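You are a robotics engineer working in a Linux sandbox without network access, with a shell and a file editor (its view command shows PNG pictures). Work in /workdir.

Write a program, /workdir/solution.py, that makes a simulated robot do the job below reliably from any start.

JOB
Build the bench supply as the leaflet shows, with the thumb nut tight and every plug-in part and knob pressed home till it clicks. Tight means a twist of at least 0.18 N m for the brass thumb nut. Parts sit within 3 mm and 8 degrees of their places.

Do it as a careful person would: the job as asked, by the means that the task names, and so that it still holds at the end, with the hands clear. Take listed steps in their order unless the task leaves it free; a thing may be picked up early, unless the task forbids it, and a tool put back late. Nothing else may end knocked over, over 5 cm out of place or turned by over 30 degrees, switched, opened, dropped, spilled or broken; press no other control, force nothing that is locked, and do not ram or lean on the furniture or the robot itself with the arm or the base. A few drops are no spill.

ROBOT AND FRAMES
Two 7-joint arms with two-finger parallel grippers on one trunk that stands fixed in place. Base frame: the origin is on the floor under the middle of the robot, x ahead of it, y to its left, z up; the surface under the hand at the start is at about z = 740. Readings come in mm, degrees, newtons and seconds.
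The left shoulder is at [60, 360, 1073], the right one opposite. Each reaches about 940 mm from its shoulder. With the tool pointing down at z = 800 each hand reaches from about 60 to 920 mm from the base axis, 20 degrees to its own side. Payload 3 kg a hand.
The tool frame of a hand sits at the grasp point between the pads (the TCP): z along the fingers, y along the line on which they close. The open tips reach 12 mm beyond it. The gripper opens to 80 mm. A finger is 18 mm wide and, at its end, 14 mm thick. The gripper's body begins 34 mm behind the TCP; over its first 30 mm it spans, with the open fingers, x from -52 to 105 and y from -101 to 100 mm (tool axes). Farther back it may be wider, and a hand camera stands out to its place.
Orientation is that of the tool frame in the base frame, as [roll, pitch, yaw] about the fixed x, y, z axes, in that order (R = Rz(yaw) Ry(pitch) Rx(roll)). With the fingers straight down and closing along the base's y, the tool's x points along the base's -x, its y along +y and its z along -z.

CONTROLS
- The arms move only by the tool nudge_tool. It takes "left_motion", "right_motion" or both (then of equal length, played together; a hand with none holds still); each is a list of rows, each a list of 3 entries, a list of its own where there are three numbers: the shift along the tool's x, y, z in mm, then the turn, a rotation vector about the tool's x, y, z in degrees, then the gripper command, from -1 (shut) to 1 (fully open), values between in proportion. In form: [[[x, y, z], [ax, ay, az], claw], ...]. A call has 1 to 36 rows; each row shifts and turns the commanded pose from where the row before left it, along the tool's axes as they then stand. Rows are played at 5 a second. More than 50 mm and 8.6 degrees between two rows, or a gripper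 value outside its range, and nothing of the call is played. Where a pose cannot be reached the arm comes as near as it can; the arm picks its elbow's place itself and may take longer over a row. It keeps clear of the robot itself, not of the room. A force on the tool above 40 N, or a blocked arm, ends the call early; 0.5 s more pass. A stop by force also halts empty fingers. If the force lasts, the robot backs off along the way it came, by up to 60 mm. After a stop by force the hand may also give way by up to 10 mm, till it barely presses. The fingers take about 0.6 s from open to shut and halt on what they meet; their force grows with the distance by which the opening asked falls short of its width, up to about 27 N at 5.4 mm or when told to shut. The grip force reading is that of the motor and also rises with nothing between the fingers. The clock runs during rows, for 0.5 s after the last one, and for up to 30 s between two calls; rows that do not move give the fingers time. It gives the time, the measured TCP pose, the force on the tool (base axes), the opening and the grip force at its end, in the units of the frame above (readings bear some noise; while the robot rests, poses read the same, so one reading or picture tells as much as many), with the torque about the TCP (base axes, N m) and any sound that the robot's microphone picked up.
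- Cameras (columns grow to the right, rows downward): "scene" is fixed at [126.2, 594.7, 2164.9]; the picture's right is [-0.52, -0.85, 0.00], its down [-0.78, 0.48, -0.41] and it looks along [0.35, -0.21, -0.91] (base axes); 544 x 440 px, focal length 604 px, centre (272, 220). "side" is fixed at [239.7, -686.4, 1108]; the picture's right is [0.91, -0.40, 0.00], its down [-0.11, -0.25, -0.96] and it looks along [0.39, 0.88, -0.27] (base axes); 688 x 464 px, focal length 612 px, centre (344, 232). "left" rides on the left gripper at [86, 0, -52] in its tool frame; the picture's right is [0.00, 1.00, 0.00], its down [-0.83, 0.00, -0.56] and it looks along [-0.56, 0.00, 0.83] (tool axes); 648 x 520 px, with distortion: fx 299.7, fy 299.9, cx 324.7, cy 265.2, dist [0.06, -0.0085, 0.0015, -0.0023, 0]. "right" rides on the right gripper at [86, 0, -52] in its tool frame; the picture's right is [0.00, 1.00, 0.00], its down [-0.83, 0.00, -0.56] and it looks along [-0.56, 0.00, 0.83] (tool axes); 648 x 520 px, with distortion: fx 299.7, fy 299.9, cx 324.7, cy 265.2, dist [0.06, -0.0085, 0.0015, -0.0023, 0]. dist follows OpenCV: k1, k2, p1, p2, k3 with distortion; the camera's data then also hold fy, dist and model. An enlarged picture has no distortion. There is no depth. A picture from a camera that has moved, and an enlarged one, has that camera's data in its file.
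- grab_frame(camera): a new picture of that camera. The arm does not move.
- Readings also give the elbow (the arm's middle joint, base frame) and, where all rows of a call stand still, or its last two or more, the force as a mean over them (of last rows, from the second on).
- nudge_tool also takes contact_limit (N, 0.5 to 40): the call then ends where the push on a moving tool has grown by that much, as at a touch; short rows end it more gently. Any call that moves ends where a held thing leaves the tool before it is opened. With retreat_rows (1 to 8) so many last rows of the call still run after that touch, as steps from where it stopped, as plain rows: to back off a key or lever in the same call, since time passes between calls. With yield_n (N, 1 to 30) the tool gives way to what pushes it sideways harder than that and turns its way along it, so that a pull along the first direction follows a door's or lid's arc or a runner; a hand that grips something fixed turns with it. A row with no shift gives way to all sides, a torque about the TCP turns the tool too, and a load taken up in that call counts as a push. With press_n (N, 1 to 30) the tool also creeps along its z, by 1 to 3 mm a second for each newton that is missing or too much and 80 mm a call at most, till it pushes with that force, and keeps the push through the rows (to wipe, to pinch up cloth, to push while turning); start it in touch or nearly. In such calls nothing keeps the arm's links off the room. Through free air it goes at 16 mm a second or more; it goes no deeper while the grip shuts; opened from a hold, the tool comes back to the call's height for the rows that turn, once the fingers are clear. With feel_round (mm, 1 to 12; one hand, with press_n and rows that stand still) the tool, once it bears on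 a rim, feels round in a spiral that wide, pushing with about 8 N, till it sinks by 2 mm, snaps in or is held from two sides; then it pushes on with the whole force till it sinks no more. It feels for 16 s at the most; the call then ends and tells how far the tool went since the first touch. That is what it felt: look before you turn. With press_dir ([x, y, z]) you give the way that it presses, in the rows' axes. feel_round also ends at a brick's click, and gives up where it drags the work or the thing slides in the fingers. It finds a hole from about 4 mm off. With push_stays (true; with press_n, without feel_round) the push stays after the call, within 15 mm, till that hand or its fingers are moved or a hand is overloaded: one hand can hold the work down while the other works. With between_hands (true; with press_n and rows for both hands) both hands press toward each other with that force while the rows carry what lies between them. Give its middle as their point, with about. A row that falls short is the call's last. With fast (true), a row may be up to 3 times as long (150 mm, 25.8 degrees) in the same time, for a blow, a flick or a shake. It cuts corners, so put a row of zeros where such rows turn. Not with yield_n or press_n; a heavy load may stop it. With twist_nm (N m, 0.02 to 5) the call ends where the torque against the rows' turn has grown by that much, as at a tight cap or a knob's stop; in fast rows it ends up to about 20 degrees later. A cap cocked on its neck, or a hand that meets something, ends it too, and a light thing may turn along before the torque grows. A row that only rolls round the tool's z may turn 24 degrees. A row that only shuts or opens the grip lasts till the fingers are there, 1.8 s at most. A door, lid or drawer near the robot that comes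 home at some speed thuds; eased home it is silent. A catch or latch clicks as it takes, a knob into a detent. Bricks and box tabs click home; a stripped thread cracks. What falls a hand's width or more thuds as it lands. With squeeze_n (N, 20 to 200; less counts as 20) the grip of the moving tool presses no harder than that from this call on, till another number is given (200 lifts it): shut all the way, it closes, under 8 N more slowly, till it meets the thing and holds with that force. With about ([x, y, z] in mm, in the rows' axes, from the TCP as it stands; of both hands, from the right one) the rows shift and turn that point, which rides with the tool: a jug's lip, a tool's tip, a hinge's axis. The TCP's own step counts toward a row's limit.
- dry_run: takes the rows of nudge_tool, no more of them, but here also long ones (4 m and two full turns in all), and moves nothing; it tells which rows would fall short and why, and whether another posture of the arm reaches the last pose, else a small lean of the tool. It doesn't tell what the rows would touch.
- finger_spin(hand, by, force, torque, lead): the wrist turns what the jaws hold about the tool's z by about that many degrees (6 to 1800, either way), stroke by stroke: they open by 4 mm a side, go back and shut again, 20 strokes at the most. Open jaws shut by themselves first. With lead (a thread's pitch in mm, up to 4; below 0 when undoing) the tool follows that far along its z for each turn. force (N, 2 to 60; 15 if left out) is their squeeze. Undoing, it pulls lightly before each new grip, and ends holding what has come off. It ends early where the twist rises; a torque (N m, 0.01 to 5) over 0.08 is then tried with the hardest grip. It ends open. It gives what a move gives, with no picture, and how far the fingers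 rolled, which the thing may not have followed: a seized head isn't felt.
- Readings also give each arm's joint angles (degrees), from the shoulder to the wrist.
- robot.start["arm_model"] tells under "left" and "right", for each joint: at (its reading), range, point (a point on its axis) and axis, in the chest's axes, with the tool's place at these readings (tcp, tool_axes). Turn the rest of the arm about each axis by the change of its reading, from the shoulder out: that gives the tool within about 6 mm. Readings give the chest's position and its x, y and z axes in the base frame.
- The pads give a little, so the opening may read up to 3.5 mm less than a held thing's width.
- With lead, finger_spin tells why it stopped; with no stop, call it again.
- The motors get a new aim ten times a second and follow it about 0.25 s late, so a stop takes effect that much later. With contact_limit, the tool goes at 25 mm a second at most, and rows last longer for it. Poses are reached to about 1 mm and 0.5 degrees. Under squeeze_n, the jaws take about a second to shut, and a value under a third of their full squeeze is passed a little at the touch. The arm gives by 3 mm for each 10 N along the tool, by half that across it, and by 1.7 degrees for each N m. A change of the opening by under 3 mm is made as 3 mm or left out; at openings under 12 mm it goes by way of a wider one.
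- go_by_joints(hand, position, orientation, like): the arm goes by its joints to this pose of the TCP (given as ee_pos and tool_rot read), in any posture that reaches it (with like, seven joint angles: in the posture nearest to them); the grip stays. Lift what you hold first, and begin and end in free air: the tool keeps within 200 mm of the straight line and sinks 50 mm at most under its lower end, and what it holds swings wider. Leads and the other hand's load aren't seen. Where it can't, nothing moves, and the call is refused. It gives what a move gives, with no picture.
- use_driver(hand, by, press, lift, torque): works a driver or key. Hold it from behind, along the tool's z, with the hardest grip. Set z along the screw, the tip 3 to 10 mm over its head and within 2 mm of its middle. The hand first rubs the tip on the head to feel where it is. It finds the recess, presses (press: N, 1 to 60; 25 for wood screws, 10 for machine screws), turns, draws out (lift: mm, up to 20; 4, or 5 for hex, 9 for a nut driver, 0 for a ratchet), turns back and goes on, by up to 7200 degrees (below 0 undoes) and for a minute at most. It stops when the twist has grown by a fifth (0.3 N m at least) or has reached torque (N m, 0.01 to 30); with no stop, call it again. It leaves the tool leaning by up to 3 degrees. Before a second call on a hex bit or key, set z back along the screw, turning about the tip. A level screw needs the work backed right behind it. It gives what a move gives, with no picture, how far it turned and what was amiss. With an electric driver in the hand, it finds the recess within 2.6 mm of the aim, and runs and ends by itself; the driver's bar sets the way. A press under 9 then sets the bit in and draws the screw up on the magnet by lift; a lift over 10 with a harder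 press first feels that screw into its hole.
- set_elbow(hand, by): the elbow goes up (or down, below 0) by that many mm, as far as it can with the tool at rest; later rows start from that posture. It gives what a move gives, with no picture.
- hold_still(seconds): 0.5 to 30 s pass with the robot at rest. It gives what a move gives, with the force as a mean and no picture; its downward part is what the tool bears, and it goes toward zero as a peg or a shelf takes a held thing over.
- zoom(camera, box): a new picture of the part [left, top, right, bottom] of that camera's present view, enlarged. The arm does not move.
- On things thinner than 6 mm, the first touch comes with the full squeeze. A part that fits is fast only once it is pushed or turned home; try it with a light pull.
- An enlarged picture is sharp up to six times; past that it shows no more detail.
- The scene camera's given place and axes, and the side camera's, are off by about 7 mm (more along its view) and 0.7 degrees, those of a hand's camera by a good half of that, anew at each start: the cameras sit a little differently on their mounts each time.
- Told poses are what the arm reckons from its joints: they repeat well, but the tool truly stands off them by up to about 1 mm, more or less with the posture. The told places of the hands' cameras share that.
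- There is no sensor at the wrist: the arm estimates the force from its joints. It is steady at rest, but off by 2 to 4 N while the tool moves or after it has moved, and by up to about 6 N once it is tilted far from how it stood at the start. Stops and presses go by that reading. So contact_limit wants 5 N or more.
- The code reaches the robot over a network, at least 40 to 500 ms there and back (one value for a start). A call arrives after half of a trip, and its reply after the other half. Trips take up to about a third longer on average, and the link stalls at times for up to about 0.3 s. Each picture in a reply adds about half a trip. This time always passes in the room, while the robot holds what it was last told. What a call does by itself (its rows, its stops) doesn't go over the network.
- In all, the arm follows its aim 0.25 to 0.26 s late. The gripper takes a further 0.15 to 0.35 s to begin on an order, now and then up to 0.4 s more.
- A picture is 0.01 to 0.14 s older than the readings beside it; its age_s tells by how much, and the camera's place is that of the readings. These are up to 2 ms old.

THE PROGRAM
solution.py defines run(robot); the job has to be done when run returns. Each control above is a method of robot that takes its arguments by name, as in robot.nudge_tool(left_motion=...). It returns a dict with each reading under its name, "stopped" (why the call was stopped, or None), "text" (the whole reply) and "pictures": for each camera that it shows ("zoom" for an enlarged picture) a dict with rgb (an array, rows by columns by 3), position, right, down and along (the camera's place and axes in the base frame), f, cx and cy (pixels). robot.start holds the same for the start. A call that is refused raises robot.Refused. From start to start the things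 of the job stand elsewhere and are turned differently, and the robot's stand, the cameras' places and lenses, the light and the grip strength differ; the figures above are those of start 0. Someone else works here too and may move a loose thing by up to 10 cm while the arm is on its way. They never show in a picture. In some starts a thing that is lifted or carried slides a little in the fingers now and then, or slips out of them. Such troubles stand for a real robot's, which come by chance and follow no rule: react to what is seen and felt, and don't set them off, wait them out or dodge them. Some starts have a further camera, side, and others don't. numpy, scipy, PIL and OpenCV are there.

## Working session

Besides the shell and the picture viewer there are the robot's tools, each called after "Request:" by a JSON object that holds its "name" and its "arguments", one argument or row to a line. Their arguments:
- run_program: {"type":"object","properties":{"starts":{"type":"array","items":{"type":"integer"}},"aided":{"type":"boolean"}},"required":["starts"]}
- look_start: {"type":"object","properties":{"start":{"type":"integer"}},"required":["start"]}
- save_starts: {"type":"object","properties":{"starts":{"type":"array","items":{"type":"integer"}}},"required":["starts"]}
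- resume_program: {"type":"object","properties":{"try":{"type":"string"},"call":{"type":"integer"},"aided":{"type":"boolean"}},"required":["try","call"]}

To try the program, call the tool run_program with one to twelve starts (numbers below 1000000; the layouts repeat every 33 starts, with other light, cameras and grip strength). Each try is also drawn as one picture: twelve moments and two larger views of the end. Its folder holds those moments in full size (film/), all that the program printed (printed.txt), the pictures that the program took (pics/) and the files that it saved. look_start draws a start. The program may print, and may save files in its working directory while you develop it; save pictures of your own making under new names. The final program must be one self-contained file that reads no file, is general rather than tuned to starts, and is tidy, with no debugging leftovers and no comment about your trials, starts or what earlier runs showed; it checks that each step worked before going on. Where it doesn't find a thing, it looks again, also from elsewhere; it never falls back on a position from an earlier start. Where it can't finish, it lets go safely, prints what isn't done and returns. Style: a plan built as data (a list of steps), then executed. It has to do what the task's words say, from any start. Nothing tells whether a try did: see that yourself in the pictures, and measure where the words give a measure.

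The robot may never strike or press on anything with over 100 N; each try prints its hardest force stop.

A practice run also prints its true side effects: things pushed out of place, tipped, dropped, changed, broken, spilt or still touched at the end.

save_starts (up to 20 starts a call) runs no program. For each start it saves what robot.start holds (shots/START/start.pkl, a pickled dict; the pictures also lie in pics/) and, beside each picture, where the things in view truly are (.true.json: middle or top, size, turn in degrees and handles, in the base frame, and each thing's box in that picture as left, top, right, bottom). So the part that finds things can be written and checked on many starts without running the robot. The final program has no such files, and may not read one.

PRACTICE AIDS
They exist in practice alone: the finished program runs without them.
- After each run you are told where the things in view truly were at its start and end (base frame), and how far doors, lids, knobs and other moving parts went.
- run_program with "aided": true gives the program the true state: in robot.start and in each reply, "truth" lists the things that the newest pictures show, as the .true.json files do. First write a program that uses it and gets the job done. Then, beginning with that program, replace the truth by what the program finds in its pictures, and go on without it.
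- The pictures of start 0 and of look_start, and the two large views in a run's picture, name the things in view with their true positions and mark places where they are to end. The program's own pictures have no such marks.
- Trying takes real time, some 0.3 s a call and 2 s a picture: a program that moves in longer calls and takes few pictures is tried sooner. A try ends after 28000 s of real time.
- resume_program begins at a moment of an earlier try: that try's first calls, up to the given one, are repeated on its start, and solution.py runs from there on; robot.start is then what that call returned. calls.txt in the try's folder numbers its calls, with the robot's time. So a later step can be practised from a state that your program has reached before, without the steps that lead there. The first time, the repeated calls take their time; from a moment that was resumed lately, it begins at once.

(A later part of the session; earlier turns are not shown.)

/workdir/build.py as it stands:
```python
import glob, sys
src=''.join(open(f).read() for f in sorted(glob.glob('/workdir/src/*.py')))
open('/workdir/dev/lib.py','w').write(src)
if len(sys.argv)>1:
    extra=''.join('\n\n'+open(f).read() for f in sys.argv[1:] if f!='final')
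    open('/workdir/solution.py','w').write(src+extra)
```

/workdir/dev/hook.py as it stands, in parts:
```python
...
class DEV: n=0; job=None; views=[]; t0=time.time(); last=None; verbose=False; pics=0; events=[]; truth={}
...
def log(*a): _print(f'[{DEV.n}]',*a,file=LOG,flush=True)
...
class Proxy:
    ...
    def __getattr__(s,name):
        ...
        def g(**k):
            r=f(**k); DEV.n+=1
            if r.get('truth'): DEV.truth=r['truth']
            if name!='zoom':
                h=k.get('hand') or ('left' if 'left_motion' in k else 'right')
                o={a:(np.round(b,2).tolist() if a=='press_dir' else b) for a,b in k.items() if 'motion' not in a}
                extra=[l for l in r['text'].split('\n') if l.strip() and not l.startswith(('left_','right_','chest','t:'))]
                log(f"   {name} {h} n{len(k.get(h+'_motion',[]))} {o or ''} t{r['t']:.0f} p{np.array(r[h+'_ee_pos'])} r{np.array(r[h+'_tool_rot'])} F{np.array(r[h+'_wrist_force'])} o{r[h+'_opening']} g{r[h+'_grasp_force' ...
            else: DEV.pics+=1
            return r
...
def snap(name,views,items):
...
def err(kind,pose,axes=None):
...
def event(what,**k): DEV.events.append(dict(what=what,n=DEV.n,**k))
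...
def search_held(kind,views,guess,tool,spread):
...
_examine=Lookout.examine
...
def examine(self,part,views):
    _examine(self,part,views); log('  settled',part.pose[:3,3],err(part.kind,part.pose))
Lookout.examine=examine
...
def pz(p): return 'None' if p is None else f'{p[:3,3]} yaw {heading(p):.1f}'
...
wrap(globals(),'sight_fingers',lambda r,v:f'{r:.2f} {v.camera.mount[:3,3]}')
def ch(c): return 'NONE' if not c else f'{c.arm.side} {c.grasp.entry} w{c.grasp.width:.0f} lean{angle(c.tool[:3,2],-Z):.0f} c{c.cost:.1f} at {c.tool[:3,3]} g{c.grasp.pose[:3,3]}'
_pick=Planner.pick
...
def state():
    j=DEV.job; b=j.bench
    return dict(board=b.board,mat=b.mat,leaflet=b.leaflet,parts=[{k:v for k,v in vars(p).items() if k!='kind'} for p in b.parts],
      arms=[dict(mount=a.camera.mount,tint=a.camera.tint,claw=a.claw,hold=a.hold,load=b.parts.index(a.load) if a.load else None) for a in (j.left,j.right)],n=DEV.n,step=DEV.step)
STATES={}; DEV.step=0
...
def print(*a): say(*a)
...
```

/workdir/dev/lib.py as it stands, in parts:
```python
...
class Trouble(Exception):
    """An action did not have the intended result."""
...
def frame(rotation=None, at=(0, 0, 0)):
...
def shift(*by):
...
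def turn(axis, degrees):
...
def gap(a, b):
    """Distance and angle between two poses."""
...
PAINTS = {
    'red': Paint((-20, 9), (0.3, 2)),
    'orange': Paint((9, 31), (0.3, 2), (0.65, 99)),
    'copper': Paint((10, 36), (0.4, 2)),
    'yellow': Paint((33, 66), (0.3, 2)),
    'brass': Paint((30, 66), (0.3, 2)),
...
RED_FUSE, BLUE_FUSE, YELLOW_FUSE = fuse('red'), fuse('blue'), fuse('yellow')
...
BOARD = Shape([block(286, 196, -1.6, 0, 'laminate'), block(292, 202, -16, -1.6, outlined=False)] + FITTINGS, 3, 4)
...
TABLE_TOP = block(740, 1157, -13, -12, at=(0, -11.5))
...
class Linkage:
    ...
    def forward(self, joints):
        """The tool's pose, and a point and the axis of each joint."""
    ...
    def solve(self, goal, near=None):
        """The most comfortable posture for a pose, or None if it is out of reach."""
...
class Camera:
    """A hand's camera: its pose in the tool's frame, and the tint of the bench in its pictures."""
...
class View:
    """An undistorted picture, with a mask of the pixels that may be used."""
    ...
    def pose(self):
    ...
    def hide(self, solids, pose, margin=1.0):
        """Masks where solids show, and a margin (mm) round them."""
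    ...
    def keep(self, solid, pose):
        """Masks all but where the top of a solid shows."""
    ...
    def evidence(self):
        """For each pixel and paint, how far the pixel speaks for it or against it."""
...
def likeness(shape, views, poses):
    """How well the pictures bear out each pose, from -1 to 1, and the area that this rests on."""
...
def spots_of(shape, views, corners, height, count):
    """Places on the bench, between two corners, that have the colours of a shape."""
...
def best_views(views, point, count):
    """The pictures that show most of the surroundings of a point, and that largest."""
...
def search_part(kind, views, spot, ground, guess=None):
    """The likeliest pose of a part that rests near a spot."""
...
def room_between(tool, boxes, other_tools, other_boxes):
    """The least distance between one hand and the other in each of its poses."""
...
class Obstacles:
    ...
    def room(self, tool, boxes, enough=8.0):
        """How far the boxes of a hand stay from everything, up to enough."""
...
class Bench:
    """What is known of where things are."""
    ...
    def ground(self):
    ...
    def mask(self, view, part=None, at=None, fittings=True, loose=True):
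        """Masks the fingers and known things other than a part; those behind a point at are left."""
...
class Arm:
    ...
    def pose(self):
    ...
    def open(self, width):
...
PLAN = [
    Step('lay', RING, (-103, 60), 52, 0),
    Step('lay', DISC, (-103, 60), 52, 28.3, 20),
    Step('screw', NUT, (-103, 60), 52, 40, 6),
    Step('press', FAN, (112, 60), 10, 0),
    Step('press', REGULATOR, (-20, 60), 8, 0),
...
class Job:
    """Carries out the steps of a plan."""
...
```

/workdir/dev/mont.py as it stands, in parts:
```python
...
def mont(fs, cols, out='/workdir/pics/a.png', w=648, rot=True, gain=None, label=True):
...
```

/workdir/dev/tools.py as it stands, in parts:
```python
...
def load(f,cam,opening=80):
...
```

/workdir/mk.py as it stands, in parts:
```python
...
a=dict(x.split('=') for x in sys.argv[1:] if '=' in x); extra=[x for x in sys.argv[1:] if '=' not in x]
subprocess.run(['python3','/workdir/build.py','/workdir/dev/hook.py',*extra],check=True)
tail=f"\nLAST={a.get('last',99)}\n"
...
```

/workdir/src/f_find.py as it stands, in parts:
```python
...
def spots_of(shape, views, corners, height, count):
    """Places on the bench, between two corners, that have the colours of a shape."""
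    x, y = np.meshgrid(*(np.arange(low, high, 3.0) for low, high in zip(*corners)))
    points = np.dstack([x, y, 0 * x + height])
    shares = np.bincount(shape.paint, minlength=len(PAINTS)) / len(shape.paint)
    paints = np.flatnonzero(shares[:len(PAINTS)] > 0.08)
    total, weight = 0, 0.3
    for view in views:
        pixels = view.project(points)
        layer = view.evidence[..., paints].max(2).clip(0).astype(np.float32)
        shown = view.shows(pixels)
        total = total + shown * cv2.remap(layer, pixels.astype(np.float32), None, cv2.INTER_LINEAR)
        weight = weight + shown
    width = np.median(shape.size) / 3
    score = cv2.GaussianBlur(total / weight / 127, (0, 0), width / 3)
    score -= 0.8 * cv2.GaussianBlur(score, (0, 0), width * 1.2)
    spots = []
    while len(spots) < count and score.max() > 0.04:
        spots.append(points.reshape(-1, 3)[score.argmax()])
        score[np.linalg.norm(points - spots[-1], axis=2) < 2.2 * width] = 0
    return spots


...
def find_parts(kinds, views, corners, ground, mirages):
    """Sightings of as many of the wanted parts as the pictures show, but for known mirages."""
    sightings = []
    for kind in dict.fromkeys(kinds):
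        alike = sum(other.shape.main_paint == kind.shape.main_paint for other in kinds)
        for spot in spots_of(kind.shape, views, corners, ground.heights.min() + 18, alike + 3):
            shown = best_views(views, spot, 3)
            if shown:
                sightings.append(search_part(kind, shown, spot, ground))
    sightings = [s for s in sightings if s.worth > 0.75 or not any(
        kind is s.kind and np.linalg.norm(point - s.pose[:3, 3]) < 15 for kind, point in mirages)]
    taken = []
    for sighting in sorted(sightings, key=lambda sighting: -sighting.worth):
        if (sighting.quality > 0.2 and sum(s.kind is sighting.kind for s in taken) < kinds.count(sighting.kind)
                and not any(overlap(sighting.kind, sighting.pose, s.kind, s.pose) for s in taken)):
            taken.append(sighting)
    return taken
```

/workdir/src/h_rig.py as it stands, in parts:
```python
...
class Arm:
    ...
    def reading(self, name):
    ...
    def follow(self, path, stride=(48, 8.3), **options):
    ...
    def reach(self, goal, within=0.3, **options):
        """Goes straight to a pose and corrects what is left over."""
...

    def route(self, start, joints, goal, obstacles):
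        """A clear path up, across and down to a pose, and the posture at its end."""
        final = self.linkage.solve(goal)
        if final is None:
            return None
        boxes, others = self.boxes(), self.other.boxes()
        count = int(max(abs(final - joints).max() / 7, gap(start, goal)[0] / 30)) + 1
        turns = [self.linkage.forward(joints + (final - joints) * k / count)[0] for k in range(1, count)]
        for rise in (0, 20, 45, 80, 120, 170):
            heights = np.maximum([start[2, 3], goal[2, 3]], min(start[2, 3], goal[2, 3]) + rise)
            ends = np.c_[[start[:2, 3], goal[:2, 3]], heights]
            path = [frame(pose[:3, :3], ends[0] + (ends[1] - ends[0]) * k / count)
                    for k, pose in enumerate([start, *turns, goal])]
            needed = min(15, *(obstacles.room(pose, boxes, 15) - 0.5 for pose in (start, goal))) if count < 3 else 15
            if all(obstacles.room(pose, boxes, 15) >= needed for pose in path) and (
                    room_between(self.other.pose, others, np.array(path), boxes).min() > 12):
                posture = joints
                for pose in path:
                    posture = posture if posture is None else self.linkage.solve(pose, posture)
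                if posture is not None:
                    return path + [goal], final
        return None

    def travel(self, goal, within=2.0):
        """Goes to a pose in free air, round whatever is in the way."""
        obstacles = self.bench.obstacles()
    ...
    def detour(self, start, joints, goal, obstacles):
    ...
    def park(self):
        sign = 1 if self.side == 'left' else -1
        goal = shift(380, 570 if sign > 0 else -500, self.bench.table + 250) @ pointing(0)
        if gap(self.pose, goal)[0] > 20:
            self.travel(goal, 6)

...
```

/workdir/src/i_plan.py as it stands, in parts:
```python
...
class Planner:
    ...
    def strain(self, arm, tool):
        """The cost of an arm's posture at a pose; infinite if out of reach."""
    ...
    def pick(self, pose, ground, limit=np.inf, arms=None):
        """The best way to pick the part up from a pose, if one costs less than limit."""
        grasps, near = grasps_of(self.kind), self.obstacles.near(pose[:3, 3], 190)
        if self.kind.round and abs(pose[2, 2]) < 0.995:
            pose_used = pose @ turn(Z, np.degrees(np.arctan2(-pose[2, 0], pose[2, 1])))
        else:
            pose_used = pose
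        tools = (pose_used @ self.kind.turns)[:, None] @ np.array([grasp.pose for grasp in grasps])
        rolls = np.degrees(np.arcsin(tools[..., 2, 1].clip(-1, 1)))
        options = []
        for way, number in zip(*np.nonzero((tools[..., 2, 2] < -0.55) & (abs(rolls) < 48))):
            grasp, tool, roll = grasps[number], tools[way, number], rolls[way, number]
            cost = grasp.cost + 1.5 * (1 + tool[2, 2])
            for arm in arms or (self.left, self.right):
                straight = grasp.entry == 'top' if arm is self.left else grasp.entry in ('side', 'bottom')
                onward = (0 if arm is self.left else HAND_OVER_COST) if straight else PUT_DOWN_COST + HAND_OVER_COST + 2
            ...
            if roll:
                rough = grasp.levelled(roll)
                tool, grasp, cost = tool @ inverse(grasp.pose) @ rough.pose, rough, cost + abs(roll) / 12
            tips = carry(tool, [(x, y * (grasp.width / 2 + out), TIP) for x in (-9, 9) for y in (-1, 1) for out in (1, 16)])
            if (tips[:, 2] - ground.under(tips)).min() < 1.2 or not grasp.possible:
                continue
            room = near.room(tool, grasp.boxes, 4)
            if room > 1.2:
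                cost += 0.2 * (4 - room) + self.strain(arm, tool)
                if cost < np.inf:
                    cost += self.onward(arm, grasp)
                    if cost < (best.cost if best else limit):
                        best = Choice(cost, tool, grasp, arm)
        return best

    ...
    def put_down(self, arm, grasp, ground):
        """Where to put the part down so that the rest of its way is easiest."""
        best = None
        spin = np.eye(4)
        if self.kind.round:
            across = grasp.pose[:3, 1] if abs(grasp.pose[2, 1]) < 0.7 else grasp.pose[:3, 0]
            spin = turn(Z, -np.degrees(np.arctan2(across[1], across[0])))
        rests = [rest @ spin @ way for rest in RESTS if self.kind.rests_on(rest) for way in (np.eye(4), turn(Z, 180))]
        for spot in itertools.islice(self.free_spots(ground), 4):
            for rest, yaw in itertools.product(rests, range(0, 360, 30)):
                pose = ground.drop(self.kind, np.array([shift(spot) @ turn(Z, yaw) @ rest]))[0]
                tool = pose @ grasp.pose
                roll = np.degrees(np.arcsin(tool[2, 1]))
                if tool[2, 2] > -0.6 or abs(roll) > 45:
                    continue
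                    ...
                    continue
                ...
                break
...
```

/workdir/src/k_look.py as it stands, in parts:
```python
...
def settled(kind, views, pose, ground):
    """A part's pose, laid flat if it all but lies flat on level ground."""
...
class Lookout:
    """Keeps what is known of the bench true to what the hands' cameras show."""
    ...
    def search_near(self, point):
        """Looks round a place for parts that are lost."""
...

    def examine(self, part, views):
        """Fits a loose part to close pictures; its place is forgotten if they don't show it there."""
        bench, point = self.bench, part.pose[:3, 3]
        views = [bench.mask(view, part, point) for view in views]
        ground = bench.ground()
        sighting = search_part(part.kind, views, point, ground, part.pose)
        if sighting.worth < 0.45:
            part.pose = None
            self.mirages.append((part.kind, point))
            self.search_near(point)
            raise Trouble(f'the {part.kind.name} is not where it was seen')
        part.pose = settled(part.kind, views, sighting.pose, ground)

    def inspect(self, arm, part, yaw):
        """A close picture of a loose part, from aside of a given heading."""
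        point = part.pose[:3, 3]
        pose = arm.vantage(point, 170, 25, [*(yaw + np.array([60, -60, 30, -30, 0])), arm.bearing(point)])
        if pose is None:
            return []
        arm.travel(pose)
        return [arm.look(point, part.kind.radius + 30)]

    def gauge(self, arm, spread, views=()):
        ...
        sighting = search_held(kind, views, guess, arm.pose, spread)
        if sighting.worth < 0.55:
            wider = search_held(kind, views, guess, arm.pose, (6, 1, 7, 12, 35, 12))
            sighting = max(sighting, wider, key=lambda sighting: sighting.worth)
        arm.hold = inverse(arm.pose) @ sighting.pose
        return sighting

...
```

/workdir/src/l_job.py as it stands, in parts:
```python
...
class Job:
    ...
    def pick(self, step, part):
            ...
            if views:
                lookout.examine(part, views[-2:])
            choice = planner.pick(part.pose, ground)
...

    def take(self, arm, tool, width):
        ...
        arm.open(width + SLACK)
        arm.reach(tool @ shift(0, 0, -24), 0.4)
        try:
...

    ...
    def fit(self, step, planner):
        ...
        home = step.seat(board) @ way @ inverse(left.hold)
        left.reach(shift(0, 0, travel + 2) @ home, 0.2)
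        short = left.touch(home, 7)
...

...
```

View /workdir/pics/a.png

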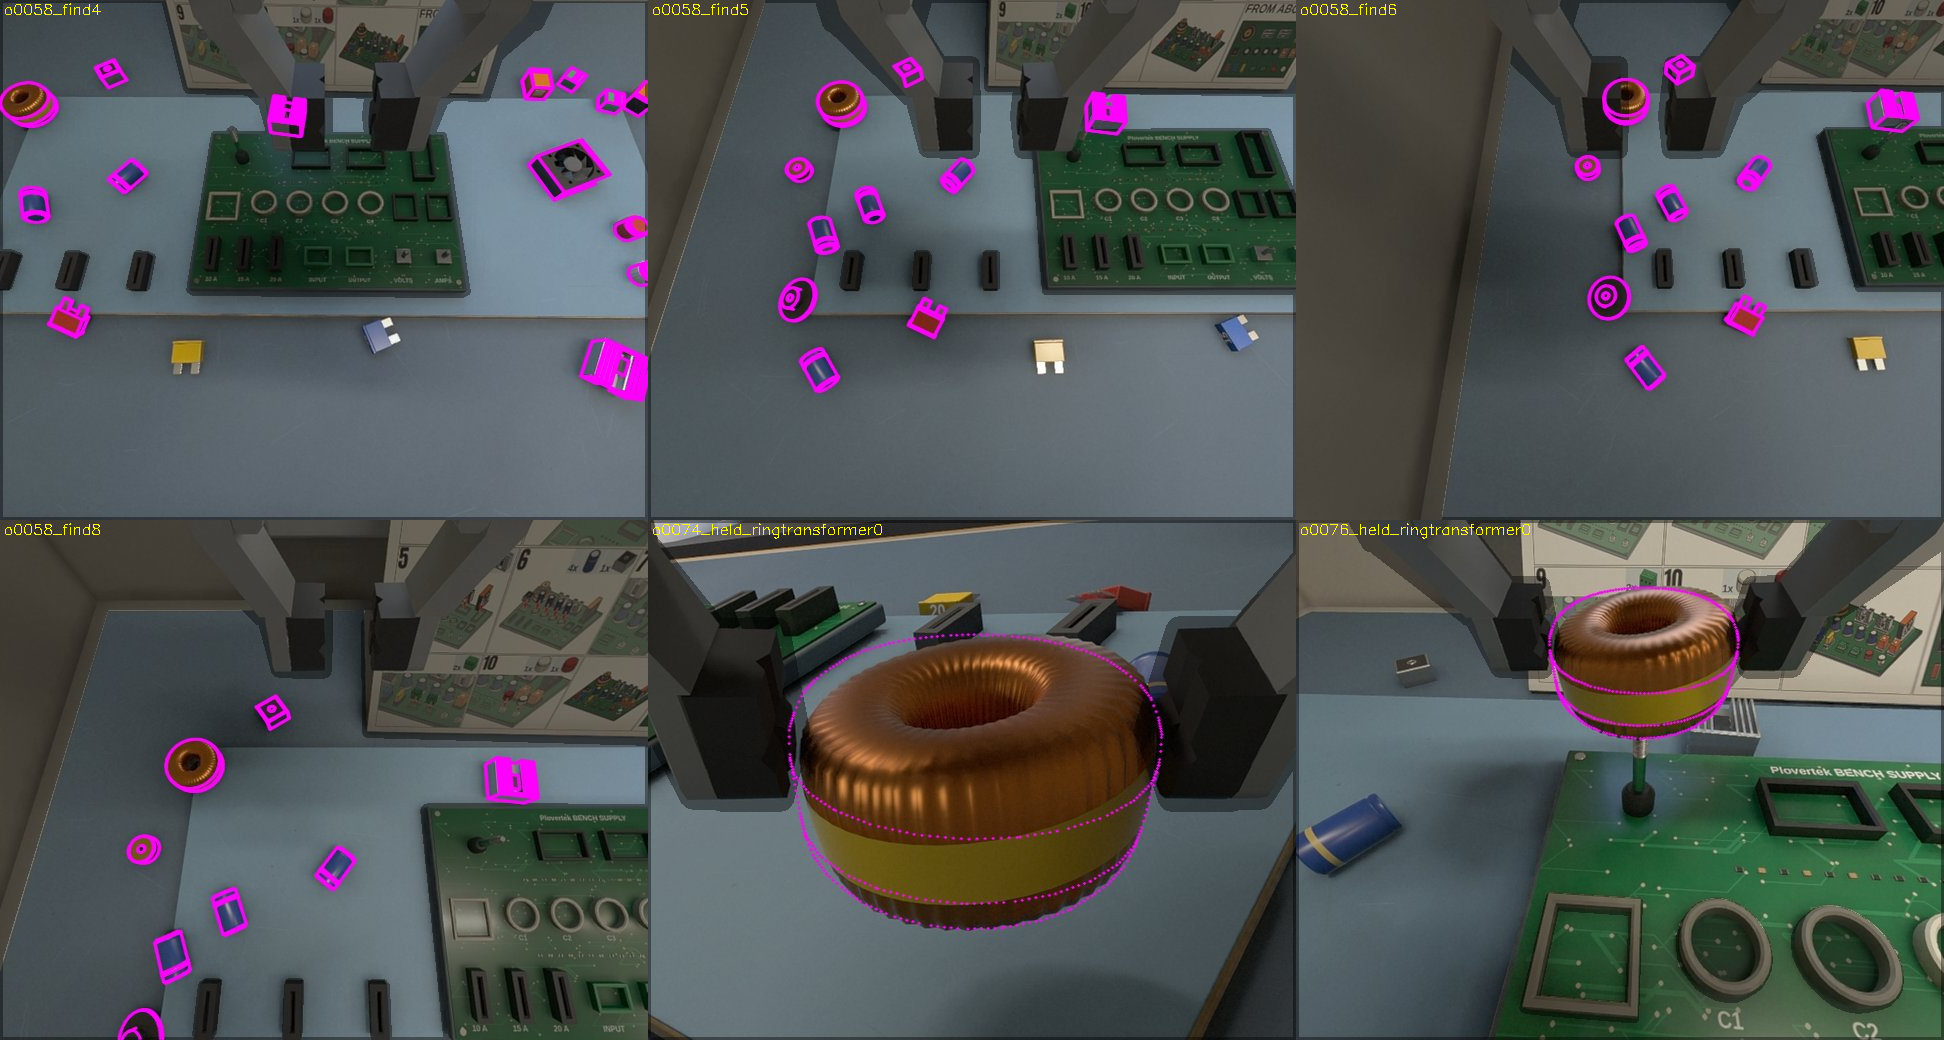

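```bash
cd /workdir; ls runs/009_start0/pics | head -12; cat > dev/replay.py <<'E'
from tools import *
KINDS={s.kind.name:s.kind for s in PLAN}
class Run:
    def __init__(s,name):
        s.dir=glob.glob(f'/workdir/runs/{name}*')[0]; s.d=pickle.load(open(s.dir+'/dev.pkl','rb')); s.info={v['n']:v for v in s.d['views']}; s.events=s.d['events']; s.states=s.d['states']
        s.files=dict(zip(sorted(s.info),sorted(glob.glob(s.dir+'/pics/*_zoom.png'),key=lambda f:int(f.split('/')[-1].split('_')[0]))[-len(s.info):]))
    def bench(s,st):
        b=Bench([x.kind for x in PLAN]); b.board,b.mat,b.leaflet=st['board'],st['mat'],st['leaflet']
        for p,d in zip(b.parts,st['parts']): vars(p).update(d)
        return b
    def view(s,n,st=None):
        i=s.info[n]; a=st['arms'][i['side']=='right'] if st else i
        L=i['lens']; v=View(dict(rgb=np.ascontiguousarray(cv2.imread(s.files[n])[:,:,::-1]),f=L[0,0],cx=L[0,2],cy=L[1,2]),Camera(a['mount'],a['tint']),i['tool'],i['opening']); v.n=n; v.info=i; return v
    def job(s,st):
        start=dict(s.d['start']); start['pictures']={k:{**p,'rgb':np.zeros(p['shape'],np.uint8)} for k,p in start['pictures'].items()}
        class R: pass
        r=R(); r.start=start; j=Job(r,PLAN); b=j.bench; b.board,b.mat,b.leaflet=st['board'],st['mat'],st['leaflet']
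        for p,d in zip(b.parts,st['parts']): vars(p).update(d)
        for a,d in zip((j.left,j.right),st['arms']):
            a.camera.mount,a.camera.tint,a.claw,a.hold=d['mount'],d['tint'],d['claw'],d['hold']; a.load=None if d['load'] is None else b.parts[d['load']]
            if 'readings' in st: a.readings.update(st['readings'])
        return j
    def ev(s,what,n=None): return [e for e in s.events if e['what']==what and (n is None or e['n']==n)]
E
python3 build.py; cd dev; cat > t.py <<'E'
from replay import *
R=Run('009'); e=R.ev('find')[0]; b=R.bench(e['state']); V=[R.view(n,e['state']) for n in e['views']]
for v in V: b.mask(v).keep(TABLE_TOP,b.mat); v.hide(BOARD.solids[:2],b.board)
G=b.ground(); ims=[]
for k in (BLUE_FUSE,YELLOW_FUSE):
    for sp in spots_of(k.shape,V,e['corners'],758,8):
        sh=best_views(V,sp,3); s=search_part(k,sh,sp,G)
        print(k.name,sp,[v.n for v in sh],'%.2f %.2f'%(s.quality,s.support),s.pose[:3,3],[round(float(likeness(k.shape,[v],s.pose[None])[0][0]),2) for v in sh])
E
python3 t.py
```

```text
000_left.json
000_left.png
000_right.json
000_right.png
000_scene.json
000_scene.png
000_side.json
000_side.png
004_zoom.json
004_zoom.png
006_zoom.json
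006_zoom.png
blue fuse [439.5  -42.98 758.  ] [41, 39, 48] -0.02 0.60 [439.12 -50.47 754.42] [-0.02, -0.04, -0.0]
blue fuse [658.5  485.02 758.  ] [56, 54, 58] 0.30 0.38 [656.66 477.54 760.4 ] [0.32, 0.23, 0.26]Traceback (most recent call last):
  File "/workdir/dev/t.py", line 7, in <module>
    sh=best_views(V,sp,3); s=search_part(k,sh,sp,G)
                             ~~~~~~~~~~~^^^^^^^^^^^
  File "/workdir/dev/lib.py", line 917, in search_part
    poses, scores = climb(merit, seeds, [2.5, 2.5, 0, 8, 8, 8], 10, lambda poses: ground.drop(kind, poses), apart=apart)
                    ~~~~~^^^^^^^^^^^^^^^^^^^^^^^^^^^^^^^^^^^^^^^^^^^^^^^^^^^^^^^^^^^^^^^^^^^^^^^^^^^^^^^^^^^^^^^^^^^^^^^
  File "/workdir/dev/lib.py", line 715, in climb
    scores = np.concatenate([merit(seeds[k:k + 2000]) for k in range(0, len(seeds), 2000)])
                             ~~~~~^^^^^^^^^^^^^^^^^^^
  File "/workdir/dev/lib.py", line 906, in merit
    quality, area = likeness(kind.shape, coarse, poses)
                    ~~~~~~~~^^^^^^^^^^^^^^^^^^^^^^^^^^^
  File "/workdir/dev/lib.py", line 696, in likeness
    colour, edge, painted, outlined, area = sum(view.judge(shape, poses) for view in views)
    ^^^^^^^^^^^^^^^^^^^^^^^^^^^^^^^^^^^^^
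TypeError: cannot unpack non-iterable int object
```

```bash
cd /workdir/dev; cat > t.py <<'E'
from replay import *
R=Run('009'); e=R.ev('find')[0]; b=R.bench(e['state']); V=[R.view(n,e['state']) for n in e['views']]
print([a['tint'] for a in e['state']['arms']])
for v in V: b.mask(v).keep(TABLE_TOP,b.mat); v.hide(BOARD.solids[:2],b.board)
G=b.ground(); ims=[]
for k in (BLUE_FUSE,YELLOW_FUSE):
    print(np.bincount(k.shape.paint)/len(k.shape.paint))
    for sp in spots_of(k.shape,V,e['corners'],758,12):
        sh=best_views(V,sp,3)
        if not sh: print(sp,'unseen'); continue
        s=search_part(k,sh,sp,G)
        print(k.name,sp,[v.n for v in sh],'%.2f %.2f'%(s.quality,s.support),s.pose[:3,3],[round(float(likeness(k.shape,[v],s.pose[None])[0][0]),2) for v in sh])
i=list(PAINTS).index('silver')
mont([np.dstack([(v.evidence[...,i].clip(0)*2*v.free).astype(np.uint8),v.rgb[...,1]//2,(v.evidence[...,list(PAINTS).index('blue')].clip(0)*2*v.free).astype(np.uint8)]) for v in V],4,w=480)
E
python3 t.py
```

```text
[array([1.04, 1.  , 0.91]), array([1.09, 1.  , 0.92])]
[0.   0.   0.   0.   0.   0.   0.   0.84 0.   0.16]
blue fuse [439.5  -42.98 758.  ] [41, 39, 48] -0.02 0.60 [439.12 -50.47 754.42] [-0.02, -0.04, -0.0]
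blue fuse [658.5  485.02 758.  ] [56, 54, 58] 0.30 0.38 [656.66 477.54 760.4 ] [0.32, 0.23, 0.26]
[979.5   38.02 758.  ] unseen
blue fuse [613.5  587.02 758.  ] [54, 56, 52] 0.31 0.47 [612.45 579.84 759.84] [0.23, 0.3, 0.31]
[979.5   62.02 758.  ] unseen
blue fuse [580.5  638.02 758.  ] [54, 52, 56] 0.36 0.51 [578.76 640.99 757.58] [0.37, 0.12, 0.49]
blue fuse [ 538.5  -102.98  758.  ] [45, 43, 39] -0.16 0.31 [533.5  -99.24 772.78] [-0.12, -0.11, -0.2]
blue fuse [433.5  620.02 758.  ] [52, 50] 0.33 0.44 [428.7  624.48 747.75] [0.24, 0.38]
blue fuse [475.5  188.02 758.  ] [48, 41, 50] 0.52 0.73 [473.02 186.3  744.45] [0.23, 0.61, 0.59]
blue fuse [751.5  293.02 758.  ] [58, 56, 43] 0.02 0.63 [744.42 295.14 768.44] [-0.03, 0.04, 0.03]
blue fuse [460.5  -33.98 758.  ] [41, 39, 48] -0.04 0.60 [448.49 -33.3  756.67] [0.01, 0.02, -0.14]
blue fuse [448.5  -63.98 758.  ] [41, 39, 48] -0.01 0.62 [440.25 -49.1  755.46] [0.01, -0.03, -0.0]
[0.   0.   0.   0.84 0.   0.   0.   0.   0.   0.16]
yellow fuse [439.5  -42.98 758.  ] [41, 39, 48] -0.02 0.60 [439.12 -50.47 754.42] [-0.02, -0.04, -0.0]
yellow fuse [670.5  686.02 758.  ] [54, 56, 50] 0.36 0.33 [673.29 681.92 753.21] [0.25, 0.35, 0.38]
[979.5   38.02 758.  ] unseen
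[979.5   62.02 758.  ] unseen
yellow fuse [448.5  392.02 758.  ] [50, 48, 52] 0.60 0.88 [448.44 388.74 744.01] [0.32, 0.66, 0.67]
yellow fuse [ 538.5  -102.98  758.  ] [45, 43, 39] -0.16 0.31 [533.5  -99.24 772.78] [-0.12, -0.11, -0.2]
yellow fuse [751.5  293.02 758.  ] [58, 56, 43] 0.02 0.63 [744.42 295.14 768.44] [-0.03, 0.04, 0.03]
yellow fuse [745.5  629.02 758.  ] [54, 56, 50] 0.16 0.51 [736.47 633.11 771.46] [0.06, 0.18, 0.18]
yellow fuse [460.5  -33.98 758.  ] [41, 39, 48] -0.04 0.60 [448.49 -33.3  756.67] [0.01, 0.02, -0.14]
yellow fuse [448.5  -63.98 758.  ] [41, 39, 48] -0.01 0.62 [440.25 -49.1  755.46] [0.01, -0.03, -0.0]
[979.5   86.02 758.  ] unseen
yellow fuse [430.5  -21.98 758.  ] [41, 39, 48] -0.00 0.59 [437.87 -40.08 759.46] [0.04, -0.03, -0.02]
```

View /workdir/pics/a.png

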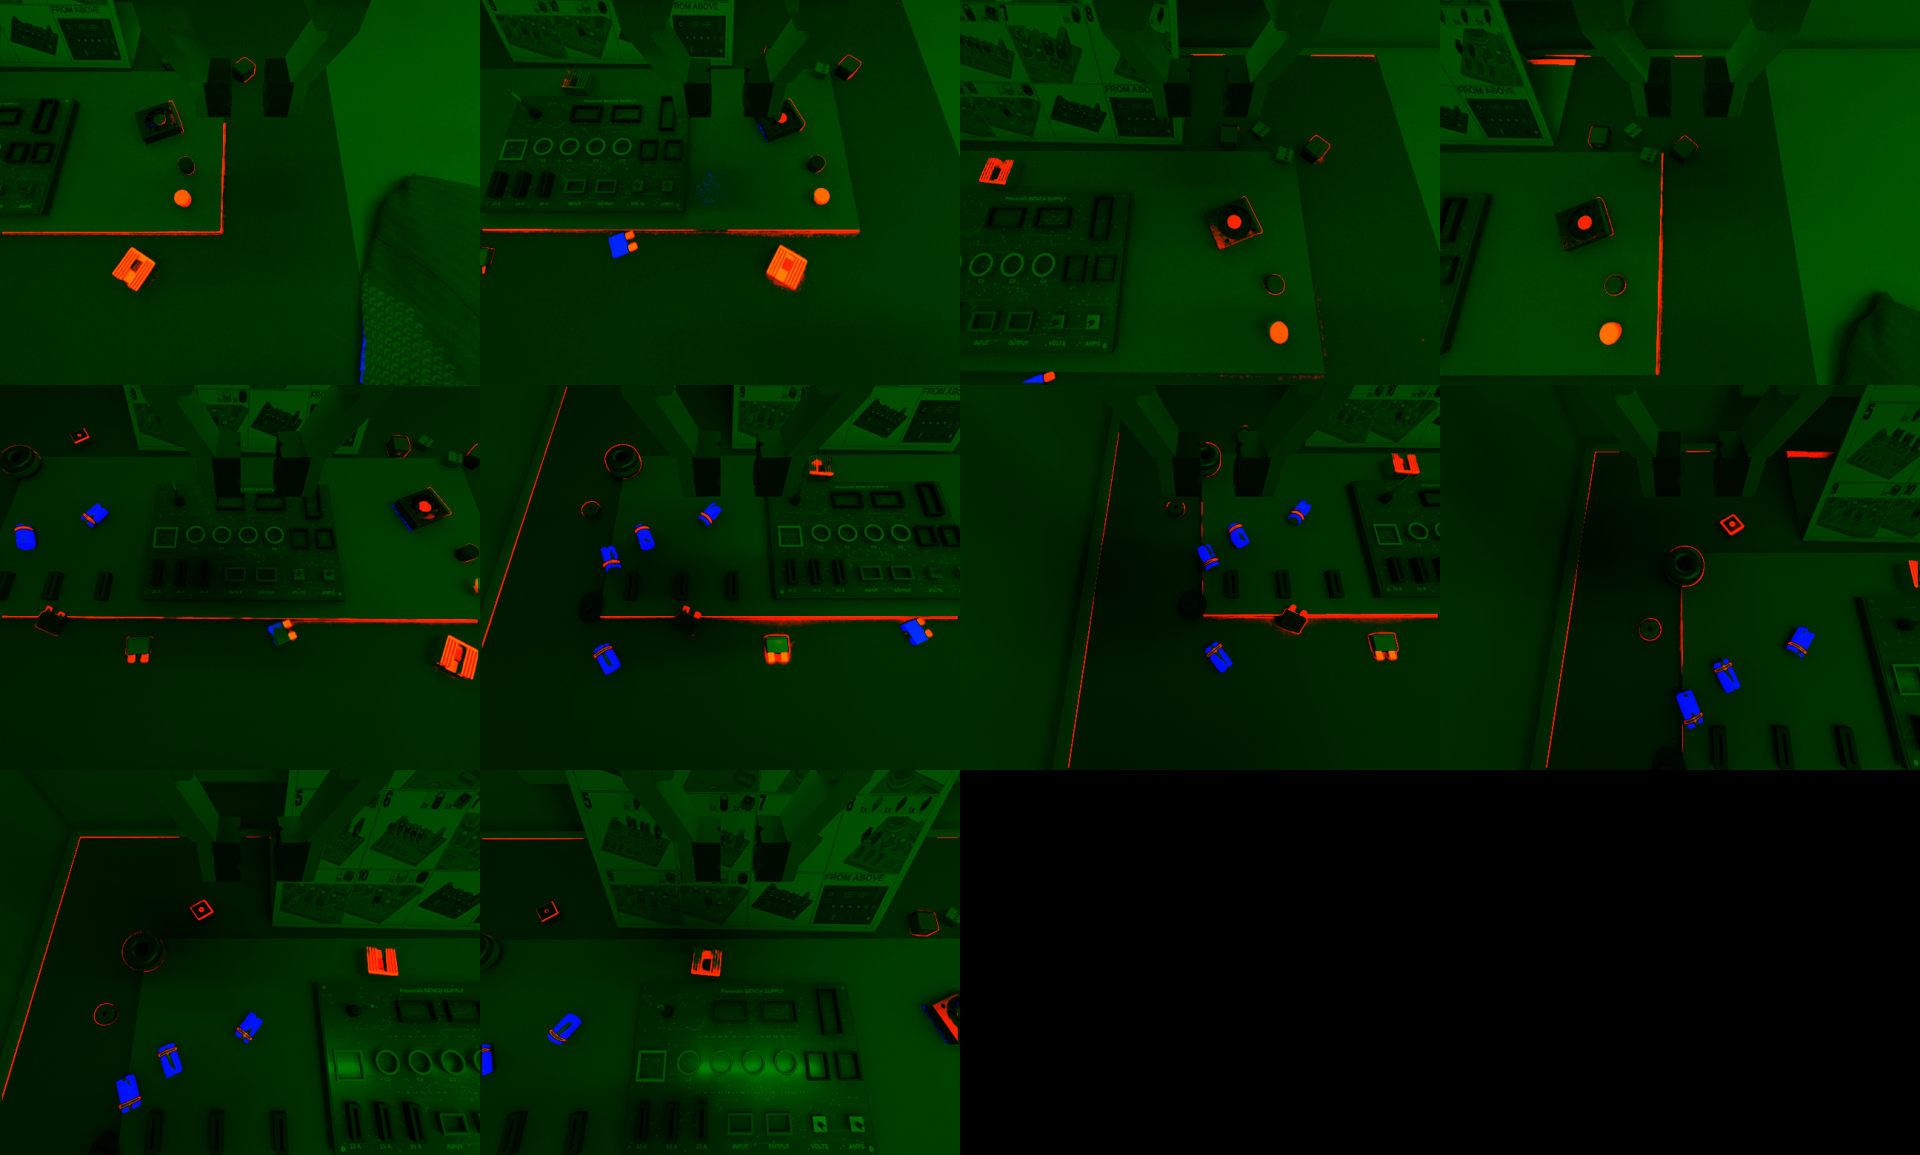

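```bash
cd /workdir; cat > dev/ed.py <<'E'
import os,re; os.chdir('/workdir')
def sub(f,a,b):
    s=open(f).read(); assert a in s,(f,a); open(f,'w').write(s.replace(a,b))
def method(f,name,new):
    """replace a def (method or function) by new text"""
    s=open(f).read(); m=re.search(r'^( *)def '+name+r'\(',s,re.M); ind=m.group(1)
    e=re.search(r'^\n*(?= {0,%d}\S)'%len(ind),s[s.index('\n',m.end())+1:],re.M)
    rest=s[s.index('\n',m.end())+1:]
    lines=rest.split('\n'); k=0
    while k<len(lines) and (not lines[k].strip() or len(lines[k])-len(lines[k].lstrip())>len(ind)): k+=1
    while k and not lines[k-1].strip(): k-=1
    open(f,'w').write(s[:m.start()]+new.strip('\n')+'\n'+'\n'.join(lines[k:]))
E
python3 - <<'E'
import sys; sys.path.insert(0,'/workdir/dev')
from ed import *
sub('src/f_find.py','shares[:len(PAINTS)] > 0.08','shares[:len(PAINTS)] > 0.2')
sub('src/f_find.py','    score -= 0.8 * cv2.GaussianBlur(score, (0, 0), width * 1.2)\n','    score = (score - 0.8 * cv2.GaussianBlur(score, (0, 0), width * 1.2)) * (weight > 1)\n')
sub('src/f_find.py','alike + 3','alike + 4')
method('src/h_rig.py','reach','''
    def line_up(self, goal, way, within):
        """Goes straight to a pose, and corrects what is left over across a direction."""
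        for attempt in range(6):
            miss = np.linalg.norm(np.cross(self.pose[:3, 3] - goal[:3, 3], way))
            distance, turned = gap(self.pose, goal)
            if miss < within + 0.04 * attempt and distance < 4 and turned < 0.6:
                return
            self.follow([shift(-1.5 * way * (attempt % 2)) @ goal])
        if miss > 2 or distance > 5:
            raise Trouble(f'the {self.side} hand falls short of its aim')
''')
method('src/h_rig.py','route','''
    def route(self, start, joints, goal, obstacles):
        """A clear path up, across and down to a pose, and the posture at its end."""
        final = self.linkage.solve(goal)
        if final is None:
            return None
        boxes, others = self.boxes(), self.other.boxes()
        count = int(max(abs(final - joints).max() / 7, gap(start, goal)[0] / 30)) + 1
        turns = [self.linkage.forward(joints + (final - joints) * k / count)[0] for k in range(1, count)]
        first, last = (obstacles.room(pose, boxes, 15) - 1 for pose in (start, goal))
        needed = np.minimum(np.minimum(first + 3 * np.arange(count + 1), last + 3 * np.arange(count + 1)[::-1]), 15)
        for rise in (0, 20, 45, 80, 120, 170):
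            heights = np.maximum([start[2, 3], goal[2, 3]], min(start[2, 3], goal[2, 3]) + rise)
            ends = np.c_[[start[:2, 3], goal[:2, 3]], heights]
            path = [frame(pose[:3, :3], ends[0] + (ends[1] - ends[0]) * k / count)
                    for k, pose in enumerate([start, *turns, goal])]
            if all(obstacles.room(pose, boxes, 15) >= least for pose, least in zip(path, needed)) and (
                    room_between(self.other.pose, others, np.array(path), boxes).min() > 12):
                posture = joints
                for pose in path:
                    posture = posture if posture is None else self.linkage.solve(pose, posture)
                if posture is not None:
                    return path + [goal], final
        return None
''')
method('src/h_rig.py','travel','''
    def travel(self, goal):
        """Goes to a pose in free air, round whatever is in the way."""
        obstacles = self.bench.obstacles()
        for _ in range(3):
            start, joints = self.pose, self.reading('joint angles')
            if max(gap(start, goal)) < 4:
                return
            direct = self.route(start, joints, goal, obstacles)
            self.follow(direct[0] if direct else self.detour(start, joints, goal, obstacles))
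        raise Trouble(f'the {self.side} hand does not get to its aim')
''')
sub('src/h_rig.py','self.travel(goal, 6)','self.travel(goal)')
sub('src/i_plan.py','''        if self.kind.round and abs(pose[2, 2]) < 0.995:
            pose_used = pose @ turn(Z, np.degrees(np.arctan2(-pose[2, 0], pose[2, 1])))
        else:
            pose_used = pose
        tools = (pose_used @ self.kind.turns)''','''        if self.kind.round:
            x, y = pose[2 if abs(pose[2, 2]) < 0.995 else 0, :2]
            pose = pose @ turn(Z, np.degrees(np.arctan2(-x, y)))
        tools = (pose @ self.kind.turns)''')
sub('src/i_plan.py','''cost += 0.2 * (4 - room) + self.strain(arm, tool)''','''cost += 0.2 * (4 - room) + self.strain(arm, tool) + 0.3 * (gap(arm.pose, tool)[1] > 10)''')
method('src/k_look.py','examine','''
    def examine(self, part, views):
        """Fits a loose part to the last of some close pictures, and to all if it has not moved.

        Gives the pictures that still hold."""
        bench, point = self.bench, part.pose[:3, 3]
        views, ground = [bench.mask(view, part, point) for view in views], bench.ground()
        sighting = search_part(part.kind, views[-1:], point, ground, part.pose)
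        moved = np.linalg.norm(sighting.pose[:3, 3] - point) > 5
        if sighting.worth < (0.75 if moved else 0.6 if part.tries < 2 else 0.45):
            part.pose = None
            self.mirages += [(part.kind, point)] * (part.tries > 1)
            self.search_near(point)
            raise Trouble(f'the {part.kind.name} is not where it was seen')
        if moved or len(views) == 1:
            views = views[-1:]
        else:
            sighting = search_part(part.kind, views, point, ground, sighting.pose)
        part.pose = settled(part.kind, views, sighting.pose, ground)
        return views
''')
sub('src/k_look.py','''        if sighting.worth < 0.55:
            wider = search_held(kind, views, guess, arm.pose, (6, 1, 7, 12, 35, 12))
            sighting = max(sighting, wider, key=lambda sighting: sighting.worth)
''','''        wider = search_held(kind, views, guess, arm.pose, (5, 1, 5, 8, 25, 8))
        if wider.quality + wider.support > sighting.quality + sighting.support + 0.12:
            sighting = wider
''')
sub('src/l_job.py','lookout.examine(part, views[-2:])','views = lookout.examine(part, views[-2:])')
sub('src/l_job.py','arm.reach(tool @ shift(0, 0, -24), 0.4)','arm.line_up(tool @ shift(0, 0, -24), tool[:3, 2], 0.6)')
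sub('src/l_job.py','left.reach(shift(0, 0, travel + 2) @ home, 0.2)','left.line_up(shift(0, 0, travel + 2.5) @ home, -Z, 0.25)')
sub('dev/hook.py',"""    _examine(self,part,views); log('  settled',part.pose[:3,3],err(part.kind,part.pose))""","""    r=_examine(self,part,views); log('  settled',part.pose[:3,3],err(part.kind,part.pose)); return r""")
sub('dev/hook.py',"'chest','t:')","'chest','t:','left joints','right joints')")
sub('dev/hook.py',"n=DEV.n,step=DEV.step)","n=DEV.n,step=DEV.step,readings={k:v for k,v in j.left.readings.items() if k.startswith(('left_','right_'))})")
sub('dev/hook.py',"def ch(c)","""_cb=Lookout.check_board
def check_board(self,view):
    r=_cb(self,view); log('board',pz(r[0]),f'{r[1]:.2f}'); snap('board',[view],[(BOARD,r[0],(255,0,255))]); event('board',views=[view.n],pose=r[0],state=state()); return r
Lookout.check_board=check_board
def ch(c)""")
E
python3 mk.py last=6; rm -f log.txt
```

```text
(no output)
```

Request:
{"name": "run_program", "arguments": {
  "starts": [0],
  "aided": true
}}

```text
start 0: the program ran to its end; ended at 963 s after 331 calls; force stops 0; side effects: none; picture: runs/011_start0/film.png
truly, at the start (base frame, mm): supply chassis middle [616.0, 244.0, 786.0], turned -90.0 degrees; ring transformer middle [762.0, 639.0, 766.0], turned -91.0 degrees; clamp disc middle [507.0, 661.0, 753.0], turned -36.0 degrees; brass thumb nut middle [673.0, 688.0, 747.0], turned -153.0 degrees; finned regulator middle [746.0, 296.0, 763.0], turned 84.0 degrees; finned regulator middle [442.0, -42.0, 751.0], turned -120.0 degrees; fan cassette middle [671.0, -48.0, 761.0], turned 102.0 degrees; square rectifier middle [839.0, 561.0, 748.0], turned 34.0 degrees; blue capacitor middle [577.0, 635.0,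 763.0], turned 113.0 degrees; blue capacitor middle [435.0, 622.0, 751.0], turned -53.0 degrees; blue capacitor middle [614.0, 587.0, 763.0], turned 114.0 degrees; blue capacitor middle [655.0, 486.0, 763.0], turned -127.0 degrees; orange relay middle [819.0, -51.0, 750.0], turned -4.0 degrees; orange relay middle [793.0, -188.0, 750.0], turned 136.0 degrees; red blade fuse middle [487.0, 514.0, 755.0], turned -180.0 degrees; blue blade fuse middle [472.0, 187.0, 745.0], turned -68.0 degrees
truly, at the end (base frame, mm): supply chassis middle [616.0, 244.0, 786.0], turned -90.0 degrees; ring transformer middle [676.0, 347.0, 782.0], turned 22.0 degrees; clamp disc middle [675.0, 347.0, 802.0], turned -118.0 degrees; brass thumb nut middle [676.0, 347.0, 815.0], turned -97.0 degrees; finned regulator middle [676.0, 199.0, 788.0], turned 90.0 degrees; finned regulator middle [676.0, 264.0, 788.0], turned 90.0 degrees; fan cassette middle [676.0, 132.0, 800.0], turned -90.0 degrees; square rectifier middle [839.0, 561.0, 748.0], turned 34.0 degrees; blue capacitor middle [577.0, 635.0, 763.0], turned 113.0 degrees; blue capacitor middle [435.0, 622.0, 751.0], turned -53.0 degrees; blue capacitor middle [614.0, 587.0, 763.0], turned 114.0 degrees; blue capacitor middle [655.0, 486.0, 763.0], turned -127.0 degrees; orange relay middle [819.0, -51.0, 750.0], turned -4.0 degrees; orange relay middle [793.0, -188.0, 750.0], turned 136.0 degrees; red blade fuse middle [486.0, 514.0, 755.0], turned -180.0 degrees; blue blade fuse middle [472.0, 187.0, 745.0], turned -68.0 degrees
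[59] ring transformer: no clear way for the left hand
[220] regulator: the regulator is not where it was seen
[232] regulator: the regulator is not where it was seen
[244] regulator: the regulator is not where it was seen
[256] regulator: the regulator is not where it was seen
[268] regulator: the regulator is not where it was seen
[280] regulator: the regulator is not where it was seen
[292] regulator: the regulator is not where it was seen
[331] real 897s, 91 pictures
```

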